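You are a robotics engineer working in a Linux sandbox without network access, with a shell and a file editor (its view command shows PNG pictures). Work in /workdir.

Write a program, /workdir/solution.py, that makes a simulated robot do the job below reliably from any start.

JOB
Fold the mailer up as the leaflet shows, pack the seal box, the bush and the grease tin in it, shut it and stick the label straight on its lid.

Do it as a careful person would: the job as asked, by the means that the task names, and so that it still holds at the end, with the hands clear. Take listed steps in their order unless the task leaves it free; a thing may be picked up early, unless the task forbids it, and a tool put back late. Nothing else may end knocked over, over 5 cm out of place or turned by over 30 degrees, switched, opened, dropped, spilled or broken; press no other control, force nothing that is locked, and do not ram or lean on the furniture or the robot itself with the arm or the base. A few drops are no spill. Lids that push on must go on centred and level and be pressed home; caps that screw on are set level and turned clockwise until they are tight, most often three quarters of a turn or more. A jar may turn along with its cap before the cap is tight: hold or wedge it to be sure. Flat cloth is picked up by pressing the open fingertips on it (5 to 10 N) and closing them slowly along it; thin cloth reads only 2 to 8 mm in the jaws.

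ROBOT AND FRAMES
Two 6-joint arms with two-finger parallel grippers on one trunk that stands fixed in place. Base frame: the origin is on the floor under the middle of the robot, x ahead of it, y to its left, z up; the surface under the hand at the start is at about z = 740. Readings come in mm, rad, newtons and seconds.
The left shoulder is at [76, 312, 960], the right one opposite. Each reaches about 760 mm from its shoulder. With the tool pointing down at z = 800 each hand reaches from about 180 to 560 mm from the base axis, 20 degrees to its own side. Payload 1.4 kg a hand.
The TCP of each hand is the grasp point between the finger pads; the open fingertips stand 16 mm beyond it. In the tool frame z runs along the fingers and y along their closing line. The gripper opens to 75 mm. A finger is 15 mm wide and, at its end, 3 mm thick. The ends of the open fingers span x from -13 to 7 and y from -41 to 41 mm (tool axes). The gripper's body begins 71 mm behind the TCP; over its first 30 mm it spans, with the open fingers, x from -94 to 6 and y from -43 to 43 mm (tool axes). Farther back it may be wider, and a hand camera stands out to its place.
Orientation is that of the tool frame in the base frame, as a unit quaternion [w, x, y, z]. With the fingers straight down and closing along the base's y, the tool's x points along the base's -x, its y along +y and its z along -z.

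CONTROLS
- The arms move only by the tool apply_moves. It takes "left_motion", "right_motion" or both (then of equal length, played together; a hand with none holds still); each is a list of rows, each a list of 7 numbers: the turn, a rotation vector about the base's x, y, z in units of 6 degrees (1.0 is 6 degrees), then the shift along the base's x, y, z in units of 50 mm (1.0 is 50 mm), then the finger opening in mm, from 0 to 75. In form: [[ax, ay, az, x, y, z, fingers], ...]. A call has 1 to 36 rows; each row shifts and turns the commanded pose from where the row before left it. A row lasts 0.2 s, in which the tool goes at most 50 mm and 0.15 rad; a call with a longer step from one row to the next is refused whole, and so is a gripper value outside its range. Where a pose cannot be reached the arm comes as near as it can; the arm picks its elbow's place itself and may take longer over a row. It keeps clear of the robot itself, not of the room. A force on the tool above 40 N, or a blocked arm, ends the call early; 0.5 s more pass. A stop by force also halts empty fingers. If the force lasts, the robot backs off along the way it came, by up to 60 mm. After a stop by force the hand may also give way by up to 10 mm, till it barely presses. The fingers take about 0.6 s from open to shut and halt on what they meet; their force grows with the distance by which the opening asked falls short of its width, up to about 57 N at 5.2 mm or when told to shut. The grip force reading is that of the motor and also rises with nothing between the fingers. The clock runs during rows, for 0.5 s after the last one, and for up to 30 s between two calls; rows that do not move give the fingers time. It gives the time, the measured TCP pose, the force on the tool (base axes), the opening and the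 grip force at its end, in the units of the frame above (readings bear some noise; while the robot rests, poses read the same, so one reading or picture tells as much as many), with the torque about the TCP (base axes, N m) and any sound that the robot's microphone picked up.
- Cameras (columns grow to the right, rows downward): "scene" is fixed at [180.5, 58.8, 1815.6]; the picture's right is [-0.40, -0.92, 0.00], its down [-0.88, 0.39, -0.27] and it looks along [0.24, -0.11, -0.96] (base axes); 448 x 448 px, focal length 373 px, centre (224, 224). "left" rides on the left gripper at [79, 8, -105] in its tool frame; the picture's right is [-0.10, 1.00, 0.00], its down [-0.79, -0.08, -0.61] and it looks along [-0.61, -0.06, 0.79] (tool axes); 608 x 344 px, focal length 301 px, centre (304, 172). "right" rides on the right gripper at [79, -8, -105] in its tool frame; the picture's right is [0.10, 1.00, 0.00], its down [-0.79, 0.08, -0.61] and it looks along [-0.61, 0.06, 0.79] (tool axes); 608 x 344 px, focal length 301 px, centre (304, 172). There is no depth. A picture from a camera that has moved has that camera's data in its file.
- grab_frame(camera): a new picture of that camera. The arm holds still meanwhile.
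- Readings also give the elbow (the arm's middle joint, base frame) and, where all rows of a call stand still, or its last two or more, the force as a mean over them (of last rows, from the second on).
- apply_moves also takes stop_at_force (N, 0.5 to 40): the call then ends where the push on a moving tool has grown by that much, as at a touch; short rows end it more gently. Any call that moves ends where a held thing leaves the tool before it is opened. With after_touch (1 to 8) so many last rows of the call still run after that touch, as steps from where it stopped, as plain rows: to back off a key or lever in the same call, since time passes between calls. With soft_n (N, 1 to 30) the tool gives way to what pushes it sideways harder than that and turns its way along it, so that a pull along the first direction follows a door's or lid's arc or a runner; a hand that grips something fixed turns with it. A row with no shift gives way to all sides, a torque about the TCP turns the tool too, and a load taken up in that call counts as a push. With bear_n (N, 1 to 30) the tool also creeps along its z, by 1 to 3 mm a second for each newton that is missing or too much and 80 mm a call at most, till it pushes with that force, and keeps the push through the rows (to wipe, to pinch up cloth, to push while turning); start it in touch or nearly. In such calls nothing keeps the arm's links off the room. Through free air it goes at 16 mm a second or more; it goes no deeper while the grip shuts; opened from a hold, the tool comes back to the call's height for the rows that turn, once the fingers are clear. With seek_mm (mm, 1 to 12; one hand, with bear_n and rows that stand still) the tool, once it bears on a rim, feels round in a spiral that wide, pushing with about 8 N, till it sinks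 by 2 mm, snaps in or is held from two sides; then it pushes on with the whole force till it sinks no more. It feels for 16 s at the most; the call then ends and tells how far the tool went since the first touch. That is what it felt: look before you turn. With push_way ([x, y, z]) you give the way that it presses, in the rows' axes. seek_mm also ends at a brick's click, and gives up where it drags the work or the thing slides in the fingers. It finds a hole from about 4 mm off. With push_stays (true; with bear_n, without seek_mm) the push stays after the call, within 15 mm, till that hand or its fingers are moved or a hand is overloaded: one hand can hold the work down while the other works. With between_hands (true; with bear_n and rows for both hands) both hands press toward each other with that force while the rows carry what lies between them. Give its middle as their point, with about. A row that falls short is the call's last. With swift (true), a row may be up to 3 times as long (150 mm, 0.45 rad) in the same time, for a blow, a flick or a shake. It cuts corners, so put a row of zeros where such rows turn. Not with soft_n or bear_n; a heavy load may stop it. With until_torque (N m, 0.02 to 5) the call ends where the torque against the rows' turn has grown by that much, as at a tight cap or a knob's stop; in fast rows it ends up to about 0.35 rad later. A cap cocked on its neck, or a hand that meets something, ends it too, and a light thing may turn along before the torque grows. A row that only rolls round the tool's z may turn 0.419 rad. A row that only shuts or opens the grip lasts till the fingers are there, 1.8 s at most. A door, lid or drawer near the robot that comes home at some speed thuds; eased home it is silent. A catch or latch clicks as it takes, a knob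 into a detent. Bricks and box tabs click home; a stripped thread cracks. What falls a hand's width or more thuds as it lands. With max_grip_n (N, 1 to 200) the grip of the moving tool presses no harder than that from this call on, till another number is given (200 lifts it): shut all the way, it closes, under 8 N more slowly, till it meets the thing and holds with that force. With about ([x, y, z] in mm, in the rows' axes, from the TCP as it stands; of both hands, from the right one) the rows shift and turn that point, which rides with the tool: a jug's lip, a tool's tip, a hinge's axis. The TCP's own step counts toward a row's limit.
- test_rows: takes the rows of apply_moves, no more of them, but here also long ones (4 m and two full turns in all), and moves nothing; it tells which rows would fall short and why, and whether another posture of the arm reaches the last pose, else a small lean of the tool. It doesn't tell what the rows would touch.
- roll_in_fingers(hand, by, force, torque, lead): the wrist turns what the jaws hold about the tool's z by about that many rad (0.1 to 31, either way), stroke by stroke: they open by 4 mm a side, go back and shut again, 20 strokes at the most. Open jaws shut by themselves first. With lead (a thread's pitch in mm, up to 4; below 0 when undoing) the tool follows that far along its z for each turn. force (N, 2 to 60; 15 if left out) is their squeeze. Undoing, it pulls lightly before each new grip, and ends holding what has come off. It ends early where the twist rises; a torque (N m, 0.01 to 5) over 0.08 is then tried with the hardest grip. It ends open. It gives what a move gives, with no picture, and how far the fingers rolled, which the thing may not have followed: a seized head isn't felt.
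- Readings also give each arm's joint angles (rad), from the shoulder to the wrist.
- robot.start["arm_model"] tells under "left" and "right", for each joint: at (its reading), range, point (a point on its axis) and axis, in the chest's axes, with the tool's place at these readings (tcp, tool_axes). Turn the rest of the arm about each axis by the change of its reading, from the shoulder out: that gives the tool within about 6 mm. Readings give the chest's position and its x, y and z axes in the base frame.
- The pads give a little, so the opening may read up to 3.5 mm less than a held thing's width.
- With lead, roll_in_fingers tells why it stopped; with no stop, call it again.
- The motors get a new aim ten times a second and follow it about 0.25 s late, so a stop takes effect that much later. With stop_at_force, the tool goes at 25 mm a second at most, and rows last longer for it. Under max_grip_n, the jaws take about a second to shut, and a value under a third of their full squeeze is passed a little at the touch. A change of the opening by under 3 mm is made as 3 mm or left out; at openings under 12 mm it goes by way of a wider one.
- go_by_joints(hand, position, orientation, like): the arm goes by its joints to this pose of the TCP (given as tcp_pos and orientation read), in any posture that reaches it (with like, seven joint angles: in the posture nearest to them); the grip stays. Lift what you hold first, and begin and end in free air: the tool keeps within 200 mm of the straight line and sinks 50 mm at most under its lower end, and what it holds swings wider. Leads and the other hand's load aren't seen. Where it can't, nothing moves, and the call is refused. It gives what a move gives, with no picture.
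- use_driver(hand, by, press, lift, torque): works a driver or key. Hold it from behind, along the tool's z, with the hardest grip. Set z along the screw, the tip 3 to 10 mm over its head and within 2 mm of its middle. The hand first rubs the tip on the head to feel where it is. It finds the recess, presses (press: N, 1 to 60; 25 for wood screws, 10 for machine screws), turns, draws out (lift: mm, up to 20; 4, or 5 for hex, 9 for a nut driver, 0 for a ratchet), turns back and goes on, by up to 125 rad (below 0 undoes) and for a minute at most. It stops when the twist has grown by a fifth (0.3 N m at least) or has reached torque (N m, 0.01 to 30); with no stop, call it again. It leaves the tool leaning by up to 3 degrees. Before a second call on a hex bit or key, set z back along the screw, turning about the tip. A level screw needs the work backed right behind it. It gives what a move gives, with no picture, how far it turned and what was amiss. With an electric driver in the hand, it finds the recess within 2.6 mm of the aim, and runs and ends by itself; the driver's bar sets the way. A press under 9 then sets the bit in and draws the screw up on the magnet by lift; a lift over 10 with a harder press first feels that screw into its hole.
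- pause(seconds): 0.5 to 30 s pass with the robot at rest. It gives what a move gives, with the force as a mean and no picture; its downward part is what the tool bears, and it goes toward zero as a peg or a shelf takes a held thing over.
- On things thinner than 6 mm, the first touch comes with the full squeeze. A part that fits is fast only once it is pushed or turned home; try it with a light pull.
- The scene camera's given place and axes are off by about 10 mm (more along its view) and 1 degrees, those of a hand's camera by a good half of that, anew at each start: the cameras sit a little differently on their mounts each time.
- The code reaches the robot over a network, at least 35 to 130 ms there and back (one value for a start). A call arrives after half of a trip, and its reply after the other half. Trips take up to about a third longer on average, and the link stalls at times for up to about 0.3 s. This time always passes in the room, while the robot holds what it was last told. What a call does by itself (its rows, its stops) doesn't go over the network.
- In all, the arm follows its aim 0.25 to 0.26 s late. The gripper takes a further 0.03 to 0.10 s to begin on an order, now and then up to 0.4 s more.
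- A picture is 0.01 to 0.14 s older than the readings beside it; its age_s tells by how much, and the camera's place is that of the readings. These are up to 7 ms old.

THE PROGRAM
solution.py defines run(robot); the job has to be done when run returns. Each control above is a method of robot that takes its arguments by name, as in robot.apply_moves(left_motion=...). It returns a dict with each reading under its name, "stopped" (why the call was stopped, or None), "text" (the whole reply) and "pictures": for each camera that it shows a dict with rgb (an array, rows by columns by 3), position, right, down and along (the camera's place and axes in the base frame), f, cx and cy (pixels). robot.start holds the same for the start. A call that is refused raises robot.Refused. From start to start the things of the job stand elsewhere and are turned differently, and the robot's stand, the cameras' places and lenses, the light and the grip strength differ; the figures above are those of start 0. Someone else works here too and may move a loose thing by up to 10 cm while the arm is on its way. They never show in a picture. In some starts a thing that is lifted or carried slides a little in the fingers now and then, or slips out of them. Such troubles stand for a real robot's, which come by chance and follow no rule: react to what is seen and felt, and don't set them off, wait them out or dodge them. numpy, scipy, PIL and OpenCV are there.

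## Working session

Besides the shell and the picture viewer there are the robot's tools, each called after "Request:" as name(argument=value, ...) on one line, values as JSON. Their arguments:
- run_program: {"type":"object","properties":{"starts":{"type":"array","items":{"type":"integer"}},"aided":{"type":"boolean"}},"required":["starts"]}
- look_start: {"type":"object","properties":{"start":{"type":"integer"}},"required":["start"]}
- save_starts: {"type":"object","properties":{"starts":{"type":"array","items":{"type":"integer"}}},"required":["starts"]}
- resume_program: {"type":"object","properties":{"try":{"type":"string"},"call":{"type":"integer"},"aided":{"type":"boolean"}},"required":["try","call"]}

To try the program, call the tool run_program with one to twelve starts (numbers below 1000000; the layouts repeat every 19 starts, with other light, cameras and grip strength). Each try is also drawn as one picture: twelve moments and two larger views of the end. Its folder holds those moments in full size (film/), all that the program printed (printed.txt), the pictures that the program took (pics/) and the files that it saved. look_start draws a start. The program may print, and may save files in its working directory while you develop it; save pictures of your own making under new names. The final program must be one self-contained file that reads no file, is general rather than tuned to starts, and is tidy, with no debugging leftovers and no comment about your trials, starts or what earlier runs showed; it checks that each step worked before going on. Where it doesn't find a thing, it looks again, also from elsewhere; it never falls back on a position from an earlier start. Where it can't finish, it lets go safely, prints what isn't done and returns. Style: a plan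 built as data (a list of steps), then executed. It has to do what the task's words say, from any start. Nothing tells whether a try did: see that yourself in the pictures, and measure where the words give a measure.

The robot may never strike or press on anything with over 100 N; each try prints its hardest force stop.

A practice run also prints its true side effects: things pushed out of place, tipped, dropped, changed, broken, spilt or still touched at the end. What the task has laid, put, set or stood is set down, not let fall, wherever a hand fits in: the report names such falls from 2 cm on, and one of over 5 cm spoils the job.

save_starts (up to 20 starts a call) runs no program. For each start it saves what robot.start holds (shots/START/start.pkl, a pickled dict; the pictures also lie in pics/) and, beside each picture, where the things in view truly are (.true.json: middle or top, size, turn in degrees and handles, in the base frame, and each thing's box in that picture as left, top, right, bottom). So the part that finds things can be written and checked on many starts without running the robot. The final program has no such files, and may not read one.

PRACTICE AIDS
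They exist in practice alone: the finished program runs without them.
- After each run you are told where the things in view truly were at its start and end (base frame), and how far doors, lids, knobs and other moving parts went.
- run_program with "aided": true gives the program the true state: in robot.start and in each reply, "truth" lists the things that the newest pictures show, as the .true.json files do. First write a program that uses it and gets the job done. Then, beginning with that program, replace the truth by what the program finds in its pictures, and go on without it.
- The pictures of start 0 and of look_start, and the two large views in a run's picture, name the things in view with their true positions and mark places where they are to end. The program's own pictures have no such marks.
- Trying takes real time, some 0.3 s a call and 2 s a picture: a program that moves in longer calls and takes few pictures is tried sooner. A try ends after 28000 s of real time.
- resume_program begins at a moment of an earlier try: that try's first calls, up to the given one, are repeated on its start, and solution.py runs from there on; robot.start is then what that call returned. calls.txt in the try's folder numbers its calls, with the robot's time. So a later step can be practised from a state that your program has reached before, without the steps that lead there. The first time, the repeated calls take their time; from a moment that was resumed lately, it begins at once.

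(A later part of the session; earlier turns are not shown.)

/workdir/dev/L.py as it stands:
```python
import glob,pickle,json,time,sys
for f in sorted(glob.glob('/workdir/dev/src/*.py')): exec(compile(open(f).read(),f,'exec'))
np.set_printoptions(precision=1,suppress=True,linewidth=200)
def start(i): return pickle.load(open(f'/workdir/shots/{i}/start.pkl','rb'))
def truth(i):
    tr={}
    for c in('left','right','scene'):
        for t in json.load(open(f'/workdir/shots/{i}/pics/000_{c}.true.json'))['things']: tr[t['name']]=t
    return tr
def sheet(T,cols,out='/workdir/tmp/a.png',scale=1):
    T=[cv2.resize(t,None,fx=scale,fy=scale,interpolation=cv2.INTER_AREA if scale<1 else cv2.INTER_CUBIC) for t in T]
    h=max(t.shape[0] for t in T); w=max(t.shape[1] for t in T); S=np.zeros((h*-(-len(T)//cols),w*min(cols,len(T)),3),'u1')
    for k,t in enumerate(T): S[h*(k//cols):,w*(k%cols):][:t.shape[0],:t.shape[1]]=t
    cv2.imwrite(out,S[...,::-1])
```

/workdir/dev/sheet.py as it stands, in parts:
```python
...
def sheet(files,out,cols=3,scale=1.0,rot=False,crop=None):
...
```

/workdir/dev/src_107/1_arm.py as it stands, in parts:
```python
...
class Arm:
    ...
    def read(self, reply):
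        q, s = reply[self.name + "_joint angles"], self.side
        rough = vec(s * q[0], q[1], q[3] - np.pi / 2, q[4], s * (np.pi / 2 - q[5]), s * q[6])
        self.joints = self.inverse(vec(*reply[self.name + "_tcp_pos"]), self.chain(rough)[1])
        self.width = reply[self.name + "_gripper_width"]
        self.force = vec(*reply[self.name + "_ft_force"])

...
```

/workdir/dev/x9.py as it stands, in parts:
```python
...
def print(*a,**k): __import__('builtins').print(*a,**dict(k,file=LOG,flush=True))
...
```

```bash
cd /workdir; df -h . | tail -1; cat > tmp/wb.py <<'E'
import sys; sys.argv=['x']; exec(open('/workdir/dev/tv.py').read())
import os
np.set_printoptions(precision=2)
T=[]
for i in list(range(1000,1012))+[60]:
    s=start(i)
    for c in ('scene','right','left'): T.append(cv2.resize(s['pictures'][c]['rgb'],(220,130),interpolation=cv2.INTER_AREA))
sheet(T,6)
E
python3 tmp/wb.py
```

```text
/dev/vda        252G   18G   64G  22% /
```

View /workdir/tmp/a.png

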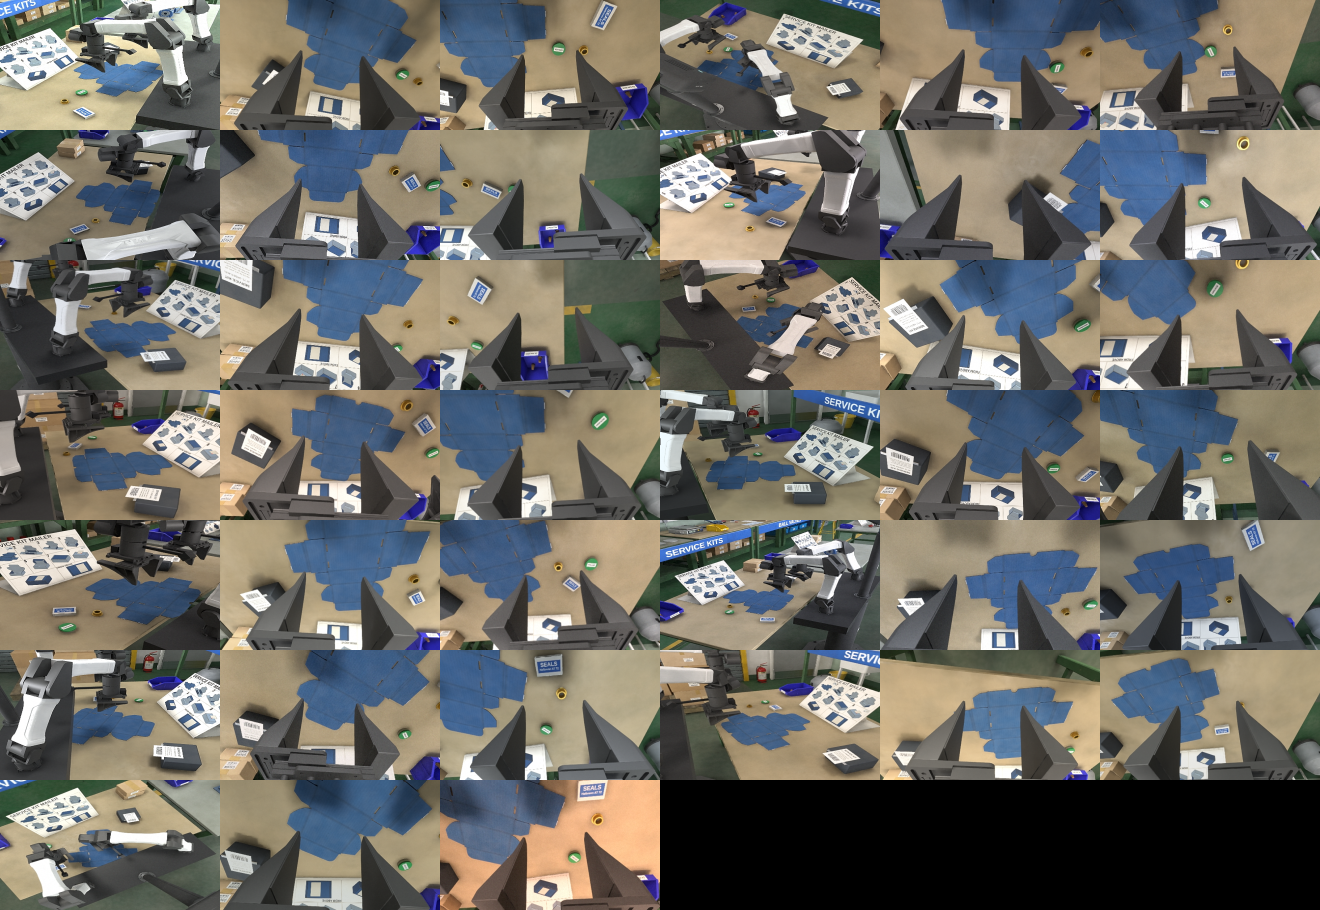

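```bash
cd /workdir; cat > tmp/wb.py <<'E'
import sys; sys.argv=['x']; exec(open('/workdir/dev/tv.py').read())
import os
np.set_printoptions(precision=2)
def ch(rgb):
    l=np.log(cv2.GaussianBlur(rgb.astype('f4'),(0,0),1)+1); return l[...,0]-l[...,1],l[...,1]-l[...,2]
def stats(rgb):
    w,y=ch(rgb); ok=(rgb.max(2)<250)
    wood=(w>-.05)&(w<.45)&(y>.08)&(y<.6)&(w+y>.18)&(rgb[...,1]>70)&ok; card=(w+y<-.3)&(w<-.1)&(y<-.08)&ok
    return [np.median(w[wood]),np.median(y[wood]),np.median(rgb[wood][:,1]),wood.mean(),np.median(w[card]),np.median(y[card]),np.median(rgb[card][:,1]),card.mean()]
if __name__=='__main__':
  for c in ('scene','right','left'):
    S=[]
    for i in sorted(map(int,os.listdir('shots'))): S.append([i]+stats(start(i)['pictures'][c]['rgb']))
    S=np.array(S); print(c); print(np.nanpercentile(S[:,1:],[0,2,10,50,90,98,100],axis=0)); print(S[S[:,1].argsort()[[0,1,-2,-1]],0],S[S[:,2].argsort()[[0,1,-2,-1]],0],S[S[:,3].argsort()[[0,1,-2,-1]],0])
    g=S[S[:,-1]>.03]; print('card-wood',np.percentile(g[:,5:7]-g[:,1:3],[0,10,50,90,100],axis=0).T)
  for f in sorted(glob.glob('runs/107_start60/v/*left.png')): print(f[-12:],np.array(stats(cv2.imread(f)[...,::-1])))
  for f in sorted(glob.glob('runs/107_start62/v/*left.png'))[::12]: print(f[-12:],np.array(stats(cv2.imread(f)[...,::-1])))
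E
python3 tmp/wb.py 2>&1 | grep -v Warn
```

```text
scene
[[  0.05   0.14 106.     0.13  -0.43  -0.42  66.     0.04]
 [  0.06   0.15 116.56   0.15  -0.42  -0.4   68.56   0.05]
 [  0.07   0.17 128.8    0.22  -0.41  -0.38  76.     0.06]
 [  0.1    0.22 150.     0.29  -0.37  -0.34  93.     0.08]
 [  0.15   0.28 182.4    0.34  -0.31  -0.29 112.2    0.11]
 [  0.16   0.29 192.44   0.39  -0.3   -0.27 122.88   0.15]
 [  0.16   0.3  196.     0.43  -0.3   -0.25 131.     0.18]]
[1055.   10. 1029. 1005.] [1051. 1055. 1040. 1012.] [1042. 1033.    7. 1000.]
card-wood [[-0.53 -0.49 -0.47 -0.46 -0.45]
 [-0.6  -0.57 -0.56 -0.54 -0.52]]
right
[[  0.04   0.14 125.     0.3   -0.45  -0.43  76.     0.09]
 [  0.05   0.15 127.68   0.31  -0.44  -0.39  78.68   0.13]
 [  0.08   0.17 136.8    0.33  -0.41  -0.38  84.6    0.18]
 [  0.11   0.23 160.     0.39  -0.36  -0.32 101.     0.27]
 [  0.15   0.27 182.6    0.49  -0.32  -0.29 118.4    0.31]
 [  0.17   0.29 192.88   0.55  -0.3   -0.26 126.44   0.32]
 [  0.21   0.31 197.     0.55  -0.26  -0.26 131.     0.33]]
[1023. 1038.    6. 1041.] [1056. 1051. 1041.    6.] [1012. 1042. 1022. 1052.]
card-wood [[-0.5  -0.49 -0.47 -0.46 -0.46]
 [-0.58 -0.57 -0.56 -0.54 -0.53]]
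left
[[  0.03   0.13 102.     0.01  -0.49  -0.43  71.     0.01]
 [  0.05   0.14 120.     0.13  -0.44  -0.43  75.68   0.01]
 [  0.07   0.18 135.4    0.37  -0.42  -0.38  82.     0.05]
 [  0.1    0.23 154.     0.43  -0.36  -0.33  95.     0.21]
 [  0.14   0.27 178.2    0.48  -0.3   -0.28 109.6    0.24]
 [  0.19   0.3  191.32   0.5   -0.24  -0.26 121.32   0.26]
 [  0.28   0.31 222.     0.57  -0.18  -0.24 156.     0.27]]
[1026. 1009.    3.   60.] [1051. 1056.    6. 1012.] [1053.    6. 1022.    5.]
card-wood [[-0.58 -0.48 -0.47 -0.46 -0.45]
 [-0.65 -0.57 -0.56 -0.54 -0.5 ]]
005_left.png [  0.28   0.3  160.     0.75  -0.17  -0.23  97.     0.13]
008_left.png [  0.28   0.3  159.     0.33  -0.18  -0.23 105.     0.32]
011_left.png [  0.28   0.3  163.     0.48  -0.18  -0.23 108.     0.21]
014_left.png [  0.28   0.3  159.     0.63  -0.16  -0.23  96.     0.08]
038_left.png [  0.28   0.3  165.     0.63  -0.17  -0.23 101.     0.15]
041_left.png [  0.28   0.3  172.     0.46  -0.18  -0.23  99.     0.25]
044_left.png [  0.28   0.3  159.     0.58  -0.18  -0.24  93.     0.22]
047_left.png [  0.28   0.3  161.     0.56  -0.17  -0.23 101.     0.16]
005_left.png [  0.05   0.2  182.     0.23  -0.4   -0.34 119.     0.05]
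052_left.png [  0.05   0.2  188.     0.52  -0.41  -0.34 131.     0.15]
156_left.png [  0.05   0.2  183.     0.24  -0.41  -0.34 119.     0.2 ]
247_left.png [  0.05   0.2  169.     0.23  -0.41  -0.34 108.     0.18]
363_left.png [  0.06   0.22 136.     0.12  -0.43  -0.35  92.     0.46]
478_left.png [  0.05   0.2  163.     0.25  -0.42  -0.34  98.     0.14]
567_left.png [  0.05   0.2  177.     0.26  -0.42  -0.34 103.     0.13]
700_left.png [  0.06   0.22 142.     0.04  -0.61  -0.43  36.     0.39]
807_left.png [  0.05   0.2  167.     0.28  -0.52  -0.41  76.     0.11]
```

```bash
cd /workdir; V='^=.*ok|ready|^off| go \(|aim|aside|click|raised in|detour|watch| slide | at \[(?!.*BAD)|lid fit|label fit' W=170 dev/lg.py 107 57 59 62 63 64 65 68 69 70 75 77 | head -150
```

```text
#### 57 
595 at [437 -2 -87] err [-9 -6 7] sh 0.76 fw=90/89 bw=89/90 BAD
#### 59 
=145 t=285 crease back wall FAILED
=180 t=357 crease back wall FAILED
190 tight l look home 0 10 1
225 tight l look home 0 11 -5
510 tight r look home 0 10 3
!! 620 [stopped in row 4 (left hand): held thing left tool
#### 62 
=174 t=343 bend front wall further FAILED
!! 386 [stopped in row 5 (right hand): held thing left tool
!! 658 [stopped in row 2 (left hand): held thing left tool
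shut lid: lid sticks half way
=712 t=1280 shut lid FAILED
719 tight r look home 0 9 -4
#### 63 
!! 94 [stopped in row 26 (right hand): force on tool passed its limit at 40 N
!! 208 [stopped in row 25 (left hand): force on tool passed its limit at 40 N
513 tight l pack put_in 8 13 -1
!! 693 [stopped in row 2 (left hand): held thing left tool
!! 696 [stopped in row 1 (left hand): held thing left tool
#### 64 
=160 t=323 bend front wall up FAILED
=505 t=947 raise right outer wall FAILED
!! 596 [stopped in row 7 (right hand): force on tool passed its limit at 42 N
raise right outer wall: stopped in row 7 (right hand): force on tool passed its limit at 42 N
=608 t=1112 raise right outer wall FAILED
#### 65 
163 tight r look home 0 7 -8
!! 247 [left forearm leant on something, up to 4 N]
!! 248 [left forearm leant on something, up to 5 N]
!! 249 [left forearm leant on something, up to 5 N]
#### 68 
!! 183 [stopped in row 27 (right hand): force on tool passed its limit at 40 N
!! 377 [stopped in row 4 (right hand): held thing left tool
!! 380 [stopped in row 2 (right hand): held thing left tool
!! 382 [stopped in row 3 (right hand): held thing left tool
#### 69 
146 tight r look home 0 7 -18
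=167 t=352 bend front wall up FAILED
=198 t=405 bend front wall up FAILED
!! 755 [right forearm leant on something, up to 10 N, stopped in row 2 (right hand): arm was blocked (forearm on something outside)
lay label on lid: stopped in row 2 (right hand): arm was blocked (forearm on something outside)
=769 t=1499 lay label on lid FAILED
!! 776 [right forearm leant on something, up to 9 N]
#### 70 
look round: pictures of blank do not agree
222 tight l look home 0 11 -16
=243 t=457 bend front wall up FAILED
=271 t=516 bend front wall further FAILED
=553 t=996 raise left outer wall FAILED
!! 619 [stopped in row 6 (left hand): held thing left tool
#### 75 
157 tight r look home 0 6 -3
=455 t=872 raise left outer wall FAILED
#### 77 
145 tight r look home 0 7 -1
361 tight r look home 0 10 2
```

```bash
cd /workdir; cat dev/src/5_lid.py dev/src/7_label.py; cat dev/harness.py
```

```text
# ---------------------------------------------------------------- the lid

def follow(cell, side, ways, most, grip_force=None):
    """Takes a hand through these poses against the card's spring, adding up to `most` of what force it lacks."""
    extra = np.zeros(3)
    for way in ways:
        cell.move({side: [way._replace(load=way.load + np.r_[extra, 0, 0, 0])]}, grip_force=grip_force)
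        extra = extra + 0.8 * cell.arms[side].lacking_force()
        extra *= min(1, most / (norm(extra) + 1e-9))


def withdrawn(way, distance, grip=None):
    return Way(way.tip - distance * way.axes[:, 2], way.axes, way.grip if grip is None else grip, pace=30)


def anchor_grasp(frame, lean):
    return frame.way((87, -16, 44), attitude(-90, lean), 38, pace=15)


def anchor(cell, side, force=16, lean=50):
    """Grips a side wall and presses it on the table. Returns the waypoints that leave it."""
    frame = cell.side(side)
    grasp = anchor_grasp(frame, lean)
    above = frame.shifted(grasp, 0, -20, 55)
    cell.travel({side: above})
    cell.move({side: [grasp]})
    cell.move({side: [grasp._replace(grip=0)]}, still=5, grip_force=25)
    cell.move({side: [grasp._replace(grip=0, load=np.r_[-force * UP, 0, 0, 0])]})
    return [grasp._replace(grip=0)] + [grasp] * 3 + [above]


def turn_over(cell, side, grasp, start, peak):
    """Grips a flap and turns it about its crease; `grasp` gives the hand's pose for an angle. Returns its rest."""
    rest = 0.5 * peak + 9
    cell.travel({side: withdrawn(grasp(start), 60, 50)})
    cell.move({side: [grasp(start)._replace(grip=50)]})
    cell.move({side: [grasp(start)]}, still=5, grip_force=30)
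    follow(cell, side, [grasp(angle) for angle in np.linspace(start, peak, 6)[[1, 2, 3, 4, 5, 5]]], 3)
    dwell(cell, side, 5)
    cell.move({side: [grasp(angle) for angle in np.linspace(peak - 10, rest, 3)]})
    cell.move({side: [grasp(rest)._replace(grip=40)] * 3 + [withdrawn(grasp(rest), 65, 40)]}, grip_force=200)
    return rest


def pincher(frame, flap, u, v, axes, angle, lid=None, gap=0, push=0, slack=0):
    """The pose in which one fingertip holds a flap of the lid at this angle while the other finger backs the lid."""
    folds, across = {flap: angle, "lid": frame.folds["lid"] if lid is None else lid}, -axes[:, 1]
    point, inward = frame.spot(flap, u, v, folds)
    point = point - inward * (gap + CARD / 2 + 7 * abs(inward @ axes[:, 0]) + 3 * max(0, -inward @ across))
    corner, lid_inward = frame.spot("lid", min(u, 80), min(v, 218.3), folds)
    grip = max((corner - point) @ across,
               ((corner - point) @ lid_inward - 7 * abs(lid_inward @ axes[:, 0])) / (across @ lid_inward))
    grip += CARD / 2 + gap / 2 + slack
    return frame.way(point, axes, np.clip(grip, 14, 75), 1, push * (inward - (inward @ across) * across), 10)


def crease_wing(cell, side, peak=158, v=176, lean=58):
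    frame = cell.side(side)
    start = frame.folds["lid wing"]

    def grasp(angle):
        point = frame.spot("lid wing", 106, 180, {"lid wing": angle})[0]
        return frame.way(point, rx(frame.folds["back wall"] + frame.folds["lid"] - 90) @ rz(-angle) @ attitude(0, 48), 0, pace=18)

    def way(angle, **options):
        return pincher(frame, "lid wing", 115, v, attitude(0, lean), angle,
                       slack=np.interp(angle, (85, 115), (10, 0)), **options)

    leave = anchor(cell, -side)
    if start < 55:
        start = turn_over(cell, side, grasp, start, 112)
    entry, clear = way(start, gap=14), way(85, gap=10)
    cell.travel({side: withdrawn(entry, 30)})
    cell.move({side: [entry]})
    follow(cell, side, [way(angle, push=1.2) for angle in np.linspace(start + 10, peak, 6)], 5, 16)
    dwell(cell, side, 5)
    cell.move({side: [way(angle) for angle in np.linspace(peak - 8, 85, 5)] + [clear, withdrawn(clear, 40)]},
              grip_force=200)
    cell.move({-side: leave}, grip_force=200)


def crease_tuck(cell, side, peak=120):
    """Bends the tuck flap forward as far as the wrist goes, leaning the lid back to add to it."""
    frame = cell.side(side)
    start, upright = frame.folds["tuck flap"], 90 - frame.folds["back wall"]

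    def grasp(angle):
        lid = np.interp(angle, (start, 60, peak), (frame.folds["lid"], upright - 5, upright - 47))
        point = frame.spot("tuck flap", 5, 247, {"tuck flap": angle, "lid": lid})[0]
        return frame.way(point, rx(angle + lid - upright) @ attitude(0, 44), 0, pace=18)

    leave = anchor(cell, -side)
    turn_over(cell, side, grasp, start, peak)
    cell.move({-side: leave}, grip_force=200)


def lead_lid(cell, side, bend=128):
    """Pinches the tuck flap against the lid and leads it in behind the front wall. Returns the mailer's side as seen."""
    frame = cell.side(side)
    upright = 90 - frame.folds["back wall"]

    def way(lid, tuck=bend, **options):
        roll = max(min(lid - upright - 31, 38), np.interp(tuck, (70, 115), (-4, -23)))
        return pincher(frame, "tuck flap", 20, 255, rx(roll) @ attitude(0, 53), tuck, lid,
                       slack=np.interp(tuck, (103, 123), (22, 0)), **options)

    def leading(lid):
        return way(lid)._replace(load=np.r_[2.5 * frame.turn @ frame.spot("lid", 0, 180, {"lid": lid})[1], 0, 0, 0])

    def closing(first):
        lid, origin, back = first, frame.origin, frame.turn[:, 1]
        for end in first + 6, 71, 75, 79:
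            yield from map(leading, [*np.arange(lid + 8, end - 3, 8), end, end])
            seen = cell.watch({"lid": end - 4, "tuck flap": bend}, {"lid": (first - 15, end + 10), "tuck flap": (95, 145)})
            lid, frame.origin = seen.folds["lid"], origin + back * ((seen.origin - cell.mailer.origin) @ back)
            if lid > 65:
                return
        cell.move({side: [way(45), way(first), way(first, 80, gap=12)]}, grip_force=200)
        raise Trouble("the lid sticks half way")

    leave = anchor(cell, -side) if frame.folds["lid"] < 20 else [cell.arms[-side].goal]
    cell.travel({side: withdrawn(way(frame.folds["lid"], frame.folds["tuck flap"], gap=18), 45)}, still=1)
    frame = cell.aim(side, ["lid", "tuck flap"])
    lid, start = frame.folds["lid"], min(frame.folds["tuck flap"], 99)
    pinched = max(upright + 5, lid - 10)
    cell.move({side: [way(lid, start, gap=12)]})
    follow(cell, side, [way(np.interp(tuck, (start, 100, bend), (lid, min(lid + 12, pinched), pinched)), tuck,
                            push=1 + 0.06 * (min(tuck, 110) - start)) for tuck in np.linspace(start + 8, bend, 7)], 3, 25)
    if cell.arms[side].width > way(pinched).grip + 4:
        follow(cell, side, [way(pinched)._replace(grip=way(pinched).grip + play) for play in (16, 16, 8, 0)], 4, 25)
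    cell.move({side: [way(pinched)]})
    cell.move({-side: leave}, grip_force=200)
    cell.travel({-side: cell.abreast(-side)})
    follow(cell, side, closing(pinched), 6.5, 25)
    return frame


def shut_lid(cell, side):
    """Leads the tuck flap in, unless it is in already, and presses the lid home."""
    tucked = cell.mailer.folds["lid"] > 72
    frame = cell.side(side) if tucked else lead_lid(cell, side)

    def presser(lid, grip, push, roll=6):
        point, inward = frame.spot("lid", 20, 180, {"lid": lid})
        return frame.way(point - 5.5 * inward, rx(roll) @ attitude(0, 53), grip, -1, push * inward, 6)

    if tucked:
        cell.travel({side: raised(presser(76, 62, 0), 30)})
    else:
        cell.move({side: [presser(73, 44, 3, 22), presser(76, 62, 3.5)]}, grip_force=200)
    cell.move({side: [presser(82, 62, 4), presser(91, 62, 6), presser(92, 62, 12)]}, still=15)
    let_go(cell, side)


def lid_shut(cell):
    """Whether the views bear out a level lid better than one that stands proud."""
    if cell.mailer.folds["lid"] < 80:
        return False
    _, mailer, views = settle(cell.mailer, cell.views, {})
    level, proud = (mailer.changed(folds={"lid": angle}) for angle in (90, 82))
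    return likeness(level, level, views) > likeness(proud, proud, views)


# ---------------------------------------------------------------- the label

LABEL_GOAL, LID_HEIGHT, LABEL_PINCH, LABEL_DROOP, LABEL_SAG = vec(20, 0, 0), 60, 32, 8, 5


def label_way(place, grasp, height, grip=0, pace=12):
    """The pose that pinches the near end of a label at this place and height; `grasp` is turn, flip and pitch."""
    turn, flip, pitch = grasp
    axes = rz(turn) @ attitude(90 - 90 * flip, 0, pitch * flip)
    return Side(Mailer(place), RIGHT).way((0, -LABEL_PINCH, height), axes, grip, pace=pace)


def label_goal(mailer):
    return vec(*(mailer.origin + mailer.axes @ LABEL_GOAL)[:2], mailer.place[2])


def flattest(cell, place, height, turn, flip, points=np.zeros((0, 3))):
    """The flattest grasp of a label at this place that the arm has room for, the more after failures, after its merit."""
    options = []
    for pitch in range(79, 54, -3):
        way = label_way(place, (turn, flip, pitch), height, 26)
        ways = way, withdrawn(way, 22), raised(withdrawn(way, 22), 45)
        lack = max(0, 10 + 3 * len(cell.failures) - min(*map(cell.arms[RIGHT].room, ways), hand_gap(way, points) + 3))
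        options.append((pitch - 5 * lack, (turn, flip, pitch)))
        if not lack:
            break
    return max(options)


def label_grasp(cell):
    """The grasp that suits both the feeder and the lid best."""
    feeder, options = feeder_points(cell.label, -19), []
    for turn, flip in product(np.arange(-52.5, 53, 7.5), (1, -1)):
        merit, grasp = flattest(cell, cell.label, FEEDER_HEIGHT, turn, flip, feeder)
        if merit > 20:
            on_lid = max(flattest(cell, goal, LID_HEIGHT, turn, flip)[0] - cost
                         for goal, cost in (((440, -40, -95), 0), ((470, -60, -75), 10)))
            options.append((min(merit + 8, on_lid) + 0.1 * on_lid - 0.15 * abs(turn), grasp))
    if not options:
        raise Trouble("the label is out of reach")
    return max(options)[1]


def look_at_label(cell):
    """Finds the label's place on the feeder anew, from as steeply above as the arm allows."""
    middle = vec(*cell.label[:2], TABLE + FEEDER_HEIGHT)
    hovers = [Way(middle + axes @ (22, 0, -85), axes, 75)
              for lean in (-10, 0, 15, 30) for heading in (180, 140) for axes in [attitude(heading, lean)]]
    for hover in [way for way in hovers if cell.arms[RIGHT].room(way) > 10][:3]:
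        cell.travel({RIGHT: hover}, still=1)
        view = cell.view(RIGHT)
        place = spot_label([view])
        if place is not None:
            off, share = fit_label(view, vec(*place[:2], middle[2]), rz(place[2]))
            if share > 0.6:
                return place + off
    raise Trouble("the label is not on its feeder")


def take_label(cell):
    """Pinches the end of the label that stands out over the feeder, and peels it off. Returns the grasp."""
    cell.park(LEFT)
    cell.label = look_at_label(cell)
    grasp = label_grasp(cell)
    pinch = label_way(cell.label, grasp, FEEDER_HEIGHT, 26)
    cell.travel({RIGHT: raised(withdrawn(pinch, 22), 45)}, still=1)
    cell.move({RIGHT: [withdrawn(pinch, 24)]}, free=True)
    cell.move({RIGHT: [withdrawn(pinch, 22), pinch]}, still=1)
    cell.move({RIGHT: [pinch._replace(grip=0)]}, still=5, grip_force=20)
    lifted = raised(pinch._replace(tip=pinch.tip + 10 * pinch.axes[:, 2] * (1, 1, 0), grip=0), 35, 6)
    cell.move({RIGHT: [lifted, raised(lifted, 25, 10)]})
    return grasp


def label_presser(frame, u, v, grip, force=7):
    """The left hand's pose that presses on the label at this point from its middle."""
    return frame.way((-LABEL_GOAL[0] - u, v, LID_HEIGHT + 2), attitude(0, 30), grip, force=-UP * force)


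def overlook_lid(cell):
    """Takes the left hand to where its camera sees the whole lid between the open fingers, as steeply as it can."""
    ways = [cell.side(LEFT).way((-LABEL_GOAL[0], 0, LID_HEIGHT + 20) + axes @ (80, 0, -105), axes, 75)
            for lean in (3, 12, 22) for head in (0, -20, 20, 40) for axes in [attitude(head, lean)]]
    cell.travel({LEFT: max(ways, key=lambda way: min(cell.room(LEFT, way), cell.arms_gap({LEFT: way}) - 12, 16))}, still=1)


def sight_label(cell, goal, grasp):
    """The place to aim at for the held label to come down on its goal, as the left hand's camera sees both."""
    turn, flip, pitch = grasp
    axes = rz(goal[2] + turn) @ rx(pitch - 90) @ rz(-turn) @ rx(-LABEL_DROOP)
    middle = cell.arms[RIGHT].pose()[0] + LABEL_PINCH * axes[:, 1] - LABEL_SAG * UP
    view, mailer = cell.look_closely(LEFT, covers=[middle + block((-42, 42), (-52, 52), (0,)) @ axes.T])
    off, share = fit_label(view, middle, axes)
    if share < 0.22:
        cell.held_label = None
        raise Trouble("the label is not in the fingers")
    skew = wrap(np.degrees(np.arctan2(axes[1, 0], axes[0, 0])) - goal[2])
    return label_goal(mailer) - off - (0, 0, skew)


def lay_label(cell, grasp, sight=sight_label):
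    """Lays the held label on the lid, far end first, and draws the finger out while the other hand holds it down."""
    frame, goal = cell.side(LEFT), label_goal(cell.mailer)
    length = LABEL_SIZE[0] / 2 + LABEL_PINCH
    touch = length * sind(90 - grasp[2] + LABEL_DROOP)

    def lowered(height):
        way = label_way(goal, grasp, LID_HEIGHT + height, pace=5)
        shortening = length - np.sqrt(length ** 2 - min(height, touch) ** 2)
        return way._replace(tip=way.tip + shortening * unit(way.axes[:, 2] * (1, 1, 0)))

    cell.travel({RIGHT: lowered(touch + 45)._replace(pace=30)}, still=1)
    cell.move({RIGHT: [lowered(touch + 18)]}, free=True)
    overlook_lid(cell)
    goal = sight(cell, goal, grasp)
    cell.move({RIGHT: [lowered(touch + 16)]}, free=True, still=1)
    cell.move({RIGHT: [lowered(height) for height in (touch + 14, touch, touch * 0.7, touch * 0.4, 5)]})
    cell.move({LEFT: landing(label_presser(frame, 0, 22, 24), 35)})
    held, cell.held_label = cell.arms[RIGHT].goal, None
    loose = held._replace(tip=held.tip - 8 * grasp[1] * held.axes[:, 1], grip=16)
    clear = withdrawn(loose, 22)._replace(pace=4)
    cell.move({RIGHT: [loose] * 3 + [clear, raised(clear, 45)]}, grip_force=200)
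    let_go(cell, LEFT)


def smooth_label(cell):
    """Presses the label on all over, from its middle outward."""
    frame = cell.side(LEFT)
    cell.park(RIGHT)
    cell.travel({LEFT: raised(label_presser(frame, 0, 0, 22), 50)}, still=1)
    for v, grip in ((0, 22), (0, 68)):
        cell.move({LEFT: [way for u in (0, -25, 25) for press in [label_presser(frame, u, v, grip)]
                          for way in landing(press, 14)[::2] + [press, press, raised(press, 0), raised(press, 14)]]})
    let_go(cell, LEFT)


def bring_label(cell):
    cell.held_label = cell.held_label or take_label(cell)
    merit, grasp = flattest(cell, label_goal(cell.mailer), LID_HEIGHT, *cell.held_label[:2])
    if merit < 20:
        raise Trouble("the lid is out of the label's reach")
    lay_label(cell, grasp)
    cell.park(RIGHT, LEFT)


def sketch_label(cell):
    lay_label(cell, (*label_grasp(cell)[:2], 64), lambda cell, goal, grasp: goal)


def labelled(cell, most_shift, most_turn):
    """Whether the label is seen lying on the lid, no further off its goal than this."""
    cell.park(RIGHT)
    overlook_lid(cell)
    view, mailer = cell.look_closely(LEFT)
    off, share = fit_label(view, vec(*label_goal(mailer)[:2], TABLE + LID_HEIGHT), mailer.axes)
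    return share > 0.5 and norm(off[:2]) < most_shift and abs(off[2]) < most_turn
# ---- dev harness
import os,sys,pickle,time
np.set_printoptions(precision=1,suppress=True,linewidth=200)
DRY='fake.py' in sys.argv[0]
LOG=open('log.txt','a') if os.path.exists('.link') else sys.stdout
def say(*a): print(*a,file=LOG,flush=True)
def short(n): return ''.join(w[0] for w in n.split())
class Spy:
    def __init__(s,robot,n=0): s.robot=robot; s.n=n; s.start=robot.start; s.Refused=robot.Refused; s.truth={}; s.last=robot.start
    def recent(s): return {k:t for k,t in s.truth.items() if s.n-t['n']<3}
    def __getattr__(s,k):
        def f(**kw):
            r=getattr(s.robot,k)(**kw); s.n+=1
            s.fresh={t['name']:dict(t,n=s.n) for t in r.get('truth') or []}; s.truth.update(s.fresh)
            if k!='grab_frame': s.last=r
            ex=[l for l in r.get('text','').split('\n') if l and not l.startswith(('left_','right_','t:','chest','left joints allow','right joints allow','stops so far'))]
            if ex and k!='grab_frame': say('  !!',s.n,str(ex)[:230])
            return r
        return f
_view,_scene=Cell.view,Cell.scene_view
def keep(cell,v,tag):
    if os.path.exists('.link'):
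        os.makedirs('v',exist_ok=True); n=cell.robot.n
        pickle.dump(dict(v=dict(v.__dict__,rgb=None,hidden=np.packbits(v.hidden)),tag=tag,m=(cell.mailer.place,cell.mailer.folds),truth=cell.robot.fresh),open(f'v/{n:03d}.pkl','wb')); cv2.imwrite(f'v/{n:03d}_{tag}.png',v.rgb[...,::-1])
    return v
Cell.view=lambda c,s:keep(c,_view(c,s),NAME[s]); Cell.scene_view=lambda c:keep(c,_scene(c),'scene')
def freeze(o):
    if isinstance(o,Way): return ('Way',tuple(o))
    if type(o).__name__ in('Arm','Mailer','Table','View','Needs'): return ('obj',type(o).__name__,freeze(o.__dict__))
    if isinstance(o,dict): return {k:freeze(v) for k,v in o.items()}
    if isinstance(o,(list,tuple)): return ('seq',[freeze(v) for v in o])
    return o
def thaw(o):
    if isinstance(o,tuple):
        if o[0]=='Way': return Way(*o[1])
        if o[0]=='seq': return [thaw(v) for v in o[1]]
        x=object.__new__(globals()[o[1]]); x.__dict__.update(thaw(o[2])); return x
    return {k:thaw(v) for k,v in o.items()} if isinstance(o,dict) else o
def save(cell,tag=''):
    os.makedirs('st',exist_ok=True); pickle.dump(freeze({k:v for k,v in cell.__dict__.items() if k not in('robot','views')}),open(f'st/{cell.robot.n}.pkl','wb')); cell.__dict__.pop('dev',0)
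    say(f'== call {cell.robot.n} t={cell.robot.last["t"]:.0f}',tag)
def resume(robot,run,n,st='*'):
    import glob
    c=object.__new__(Cell); c.__dict__.update(thaw(pickle.load(open(glob.glob(f'/workdir/runs/{run:03d}_start{st}/st/{n}.pkl')[0],'rb')))); c.robot=Spy(robot,n); c.views=[]; c.__dict__.setdefault('failures',[])
    if DRY: robot.adopt(c)
    return c
def now(cell,*names):
    T=cell.robot.fresh; return {short(k[7:]):round(t['now']) for k,t in T.items() if 'now' in t and (k[7:] in names if names else abs(t['now'])>1.5)}
def show(cell,side,tag=''):
    a=cell.arms[side]; M=cell.mailer.axes.T; t,R=a.pose()
    say('  ',cell.robot.n,tag,a.name[0],'at',(M@(a.goal.tip-cell.mailer.origin)).round().astype(int),'err',M@(t-a.goal.tip),'F',M@a.force,'cmd',M@a.goal.load[:3],'w',round(a.width),now(cell))
def compare(cell):
    m=cell.robot.truth.get('mailer')
    if m: say('  ',cell.robot.n,'pose',cell.mailer.place,'-truth',cell.mailer.place-(*m['centre'][:2],m['yaw']),{short(k):(round(a),round(cell.robot.recent().get('mailer '+k,{}).get('now',-99))) for k,a in cell.mailer.folds.items() if abs(a)>3 or abs(cell.robot.recent().get('mailer '+k,{}).get('now',0))>3})

_look=Cell.look
def sync(cell):
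    if DRY: return
    cell.scene_view(); T=cell.robot.recent(); m=T['mailer']; p=vec(*m['centre'][:2],m['yaw'])
    if not hasattr(cell,'off'): cell.off=cell.mailer.place-p
    cell.mailer=Mailer(p+cell.off,{k:T.get('mailer '+k,{}).get('now',a) for k,a in cell.mailer.folds.items()})
    say('  ',cell.robot.n,'at',p,{short(k):round(a) for k,a in cell.mailer.folds.items() if abs(a)>1.5})
def truth_look(cell,ranges=None,span=None):
    cell.home()
    if DRY: cell.mailer=cell.mailer.changed(folds={k:(a+b)/2 for k,(a,b) in (ranges or {}).items()}); return cell.mailer.folds
    for s in NAME: cell.view(s)
    sync(cell); return cell.mailer.folds
def stepwise(cell,side,ways,n,tag=''):
    for k in range(0,len(ways),n): _move(cell,{side:ways[k:k+n]}); show(cell,side,tag)
_move=_plain=Cell.move
TRACE=[0]; SNAP=[0]
def traced(cell,paths,*a,**k):
    if DRY and os.environ.get('FAST'): return _plain(cell,paths,*a,**k)
    if DRY: return _move(cell,paths,*a,**k)
    if TRACE[0] and len(paths)==1 and len(list(paths.values())[0])>8:
        (s,w),=paths.items(); return stepwise(cell,s,w,TRACE[0])
    _move(cell,paths,*a,**k)
    if TRACE[0]:
        for s in paths:
            if cell.arms[s].goal.load.any():
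                show(cell,s)
                if SNAP[0]: cell.view(s)
Cell.move=traced

_aim=Cell.aim
def loud_aim(cell,side,*a):
    if DRY: return cell.side(side)
    f=_aim(cell,side,*a); say('   aim',NAME[side][0],cell.mailer.axes.T@(f.origin-cell.mailer.origin),turn_of(f.turn@cell.side(side).turn.T)[2].round(1)); return f
Cell.aim=loud_aim

def both_look(cell,ranges=None,span=(30,30,10)):
    if DRY: return truth_look(cell,ranges)
    f=_look(cell,ranges,span); cell.scene_view(); compare(cell); return f

def guard(f):
    def run(robot):
        try: f(robot)
        except Exception:
            if DRY: raise
            import traceback; say(*traceback.format_exc().split('\n')[-4:])
    return run
Cell.look=both_look

def rng(a,b,d): return (d,d) if DRY else (a,b)
def peek(c,s,tag=''): c.view(s); show(c,s,tag)
def tl(c,tag,**dry):
    names={short(k):k for k in PANELS}
    f=truth_look(c,{names[k]:(v,v) for k,v in dry.items()}); save(c,tag); return {short(k):v for k,v in f.items()}
def where(c,s,tag=''):
    c.view(s); m=c.robot.fresh.get('mailer')
    if m: p=vec(*m['centre'][:2],m['yaw'])+getattr(c,'off',0)-c.mailer.place; say('  ',c.robot.n,tag,'shift',(c.mailer.axes.T@np.r_[p[:2],0])[:2],round(p[2]),'z',m['centre'][2],'tilt',m['tilt'],now(c,*[k for k in PANELS if 'wall' in k]))
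WHERE=[0]
def traced2(cell,paths,*a,**k):
    traced(cell,paths,*a,**k)
    if WHERE[0] and not DRY: where(cell,WHERE[0],''.join(NAME[s][0] for s in paths))
Cell.move=traced2

_send=Cell.send
def noted_send(c,motions,options):
    try: return _send(c,motions,options)
    finally:
        if not DRY:
            f=sys._getframe(1); who=[]
            while f and len(who)<2:
                if f.f_code.co_name not in('move','play','traced','traced2','traced3','stepwise'): who.append(f'{f.f_code.co_name}:{f.f_lineno-f.f_code.co_firstlineno}')
                f=f.f_back
            M=c.mailer.axes.T; r=c.robot.last; I=lambda v:' '.join(f'{x:.0f}' for x in v)
            with open('trace.txt','a') as o:
                for s,a in c.arms.items():
                    t=a.pose()[0]; load=getattr(a,'lastload',np.zeros(6))
                    if a.name+'_motion' in motions or load.any():
                        o.write(f"{c.robot.n} {'<'.join(who)} {a.name[0].upper() if a.name+'_motion' in motions else a.name[0]} at {I(M@(t-c.mailer.origin))} err {I(M@(t-a.pose(a.aim)[0]))} cmd {I(M@load[:3])} F {I(-M@a.force)} w {a.width:.0f} g {r[a.name+'_grasp_force']:.0f}\n".replace('-0 ','0 '))
Cell.send=noted_send
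_row=Arm.row
def noted_row(a,j,g,load): a.lastload=load; return _row(a,j,g,load)
Arm.row=noted_row

def watch(c,names,sides=(RIGHT,)):
    mv=Cell.move
    def traced3(cell,paths,*a,**k):
        mv(cell,paths,*a,**k); T={}
        for s in sides: (cell.view(s) if s else cell.scene_view()); T.update(cell.robot.fresh)
        m=T.get('mailer'); s=list(paths)[0]; ar=cell.arms[s]
        say(cell.robot.n,NAME[s][0],(cell.mailer.axes.T@(ar.pose()[0]-cell.mailer.origin)).round().astype(int),'w',round(ar.width,1),*[f"{short(k)}={T['mailer '+k]['now']:.1f}" for k in names if 'mailer '+k in T],'g',round(cell.robot.last[ar.name+'_grasp_force']),'F',(-cell.mailer.axes.T@ar.force).round().astype(int),m and np.r_[m['centre'],m['yaw'],m['tilt']].astype(int))
    Cell.move=traced3
def go_on(robot,run,n,st,title,upto=None):
    c=resume(robot,run,n,st); CELL[0]=c; T=[s.title for s in PLAN]; k=T.index(title); plan=PLAN[:T.index(upto)+1] if upto else PLAN
    _re(c,PLAN); c.parts={a:b for a,b in c.parts.items()}
    try: carry_out(c,plan,PLAN[:k])
    except Trouble as t: say('STOP',t)
    c.park(RIGHT,LEFT)
```

```bash
cd /workdir; V='detour|raised in' W=190 dev/lg.py 107 69:660 62:680; cat tmp/l3.py
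```

```text
#### 69 
681 at [457 12 -79] err [1 -1 0] sh 0.88 llw=94/94
=681 t=1334 fold left lid wing in ok
682 go (-1,) [-9, 36]
706 at [458 12 -79] err [0 -2 0] sh 0.89 l=/-11 tf=69/69
=706 t=1386 fold tuck flap in ok
707 go (-1,) [-16, 36]
aim l [-10 1 -1] -1.3
728 watch l=3.3/5.8 tf=125.2/123.0 w 75 39 [-5 -6 2]
739 watch l=71.6/70.0 tf=130.7/117.7 w 75 39 [-3 2 0]
749 at [456 16 -79] err [-2 -1 0] sh 0.9 fw=89/89 bw=91/90 l=90/85 tf=90/87
=749 t=1454 shut lid ok
750 go () [35]
753 label fit [-2 2 0] 0.97
!! 755 [right forearm leant on something, up to 10 N, stopped in row 2 (right hand): arm was blocked (forearm on something outside)
lay label on lid: stopped in row 2 (right hand): arm was blocked (forearm on something outside)
766 at [456 16 -79] err [-2 -1 0] sh 0.9
769 lid fit [2 2 0] [0 0 -1] [268 330]
769 label fit [0 0 0] 0.0
=769 t=1499 lay label on lid FAILED
770 go () [35]
773 label fit [-2 0 0] 0.98
!! 776 [right forearm leant on something, up to 9 N]
782 lid fit [22 -6 -3] [-1 0 0] [134 181]
782 label fit [0 -2 0] 0.7
798 lid fit [2 3 0] [0 0 1] [251 310]
798 label fit [-1 -4 -3] 1.0
=798 t=1565 lay label on lid ok
799 go () [28]
813 at [477 9 -81] err [-1 -1 0] sh 0.91
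816 lid fit [2 1 0] [0 0 0] [268 322]
816 label fit [1 -4 -1] 1.0
=816 t=1607 press label on straight ok
#### 62 
685 watch l=30.8/35.8 tf=91.3/99.0 w 73 51 [-44 -26 0]
693 watch l=42.9/44.2 tf=79.2/95.0 w 73 51 [-51 -13 1]
700 watch l=44.3/52.0 tf=79.0/96.9 w 73 51 [-52 -4 0]
shut lid: lid sticks half way
712 at [388 34 -85] err [2 1 -1] sh 0.87 bw=89/88 l=-2/0 tf=60/59 lwt=89/82
=712 t=1280 shut lid FAILED
712 slide [384 32 -86] [438 35 -78]
719 tight r look home 0 9 -4
726 at [438 38 -77] err [0 1 -1] sh 0.88 liw=90/98
727 go (-1,) [-8, 31]
751 at [439 41 -77] err [2 0 -1] sh 0.88 l=/-3 tf=66/64
=751 t=1360 fold tuck flap in ok
752 go (-1,) [-13, 36]
aim l [-11 2 -2] -1.6
773 watch l=6.0/10.1 tf=122.2/121.6 w 75 39 [-4 -4 1]
784 watch l=66.3/68.3 tf=132.4/127.4 w 75 40 [-4 -3 1]
794 at [431 45 -77] err [0 -1 0] sh 0.88 fw=89/89 l=91/85 tf=88/88
=794 t=1425 shut lid ok
795 go () [25]
798 label fit [-1 0 1] 0.95
807 lid fit [-2 1 -1] [0 0 4] [180 268]
807 label fit [3 -4 0] 0.69
823 lid fit [3 -7 0] [0 0 3] [271 332]
823 label fit [2 9 -3] 1.0
=823 t=1500 lay label on lid ok
824 go () [30]
841 lid fit [2 -2 0] [0 0 2] [275 331]
841 label fit [2 5 -2] 1.0
=841 t=1543 press label on straight ok
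import sys,os; A=sys.argv[1:]; sys.argv=['x']
exec(open('/workdir/dev/tv.py').read())
run=A[0]
for f in sorted(glob.glob(f'/workdir/runs/{run}/v/*.pkl')):
    n=int(os.path.basename(f)[:-4])
    if int(A[1])<=n<=int(A[2]):
        T=pickle.load(open(f,'rb'))['truth']; print(n,{k:(T[k]['centre'],T[k].get('yaw'),T[k].get('now')) for k in ('mailer','mailer lid','grease tin','seal box','bush') if k in T})
```

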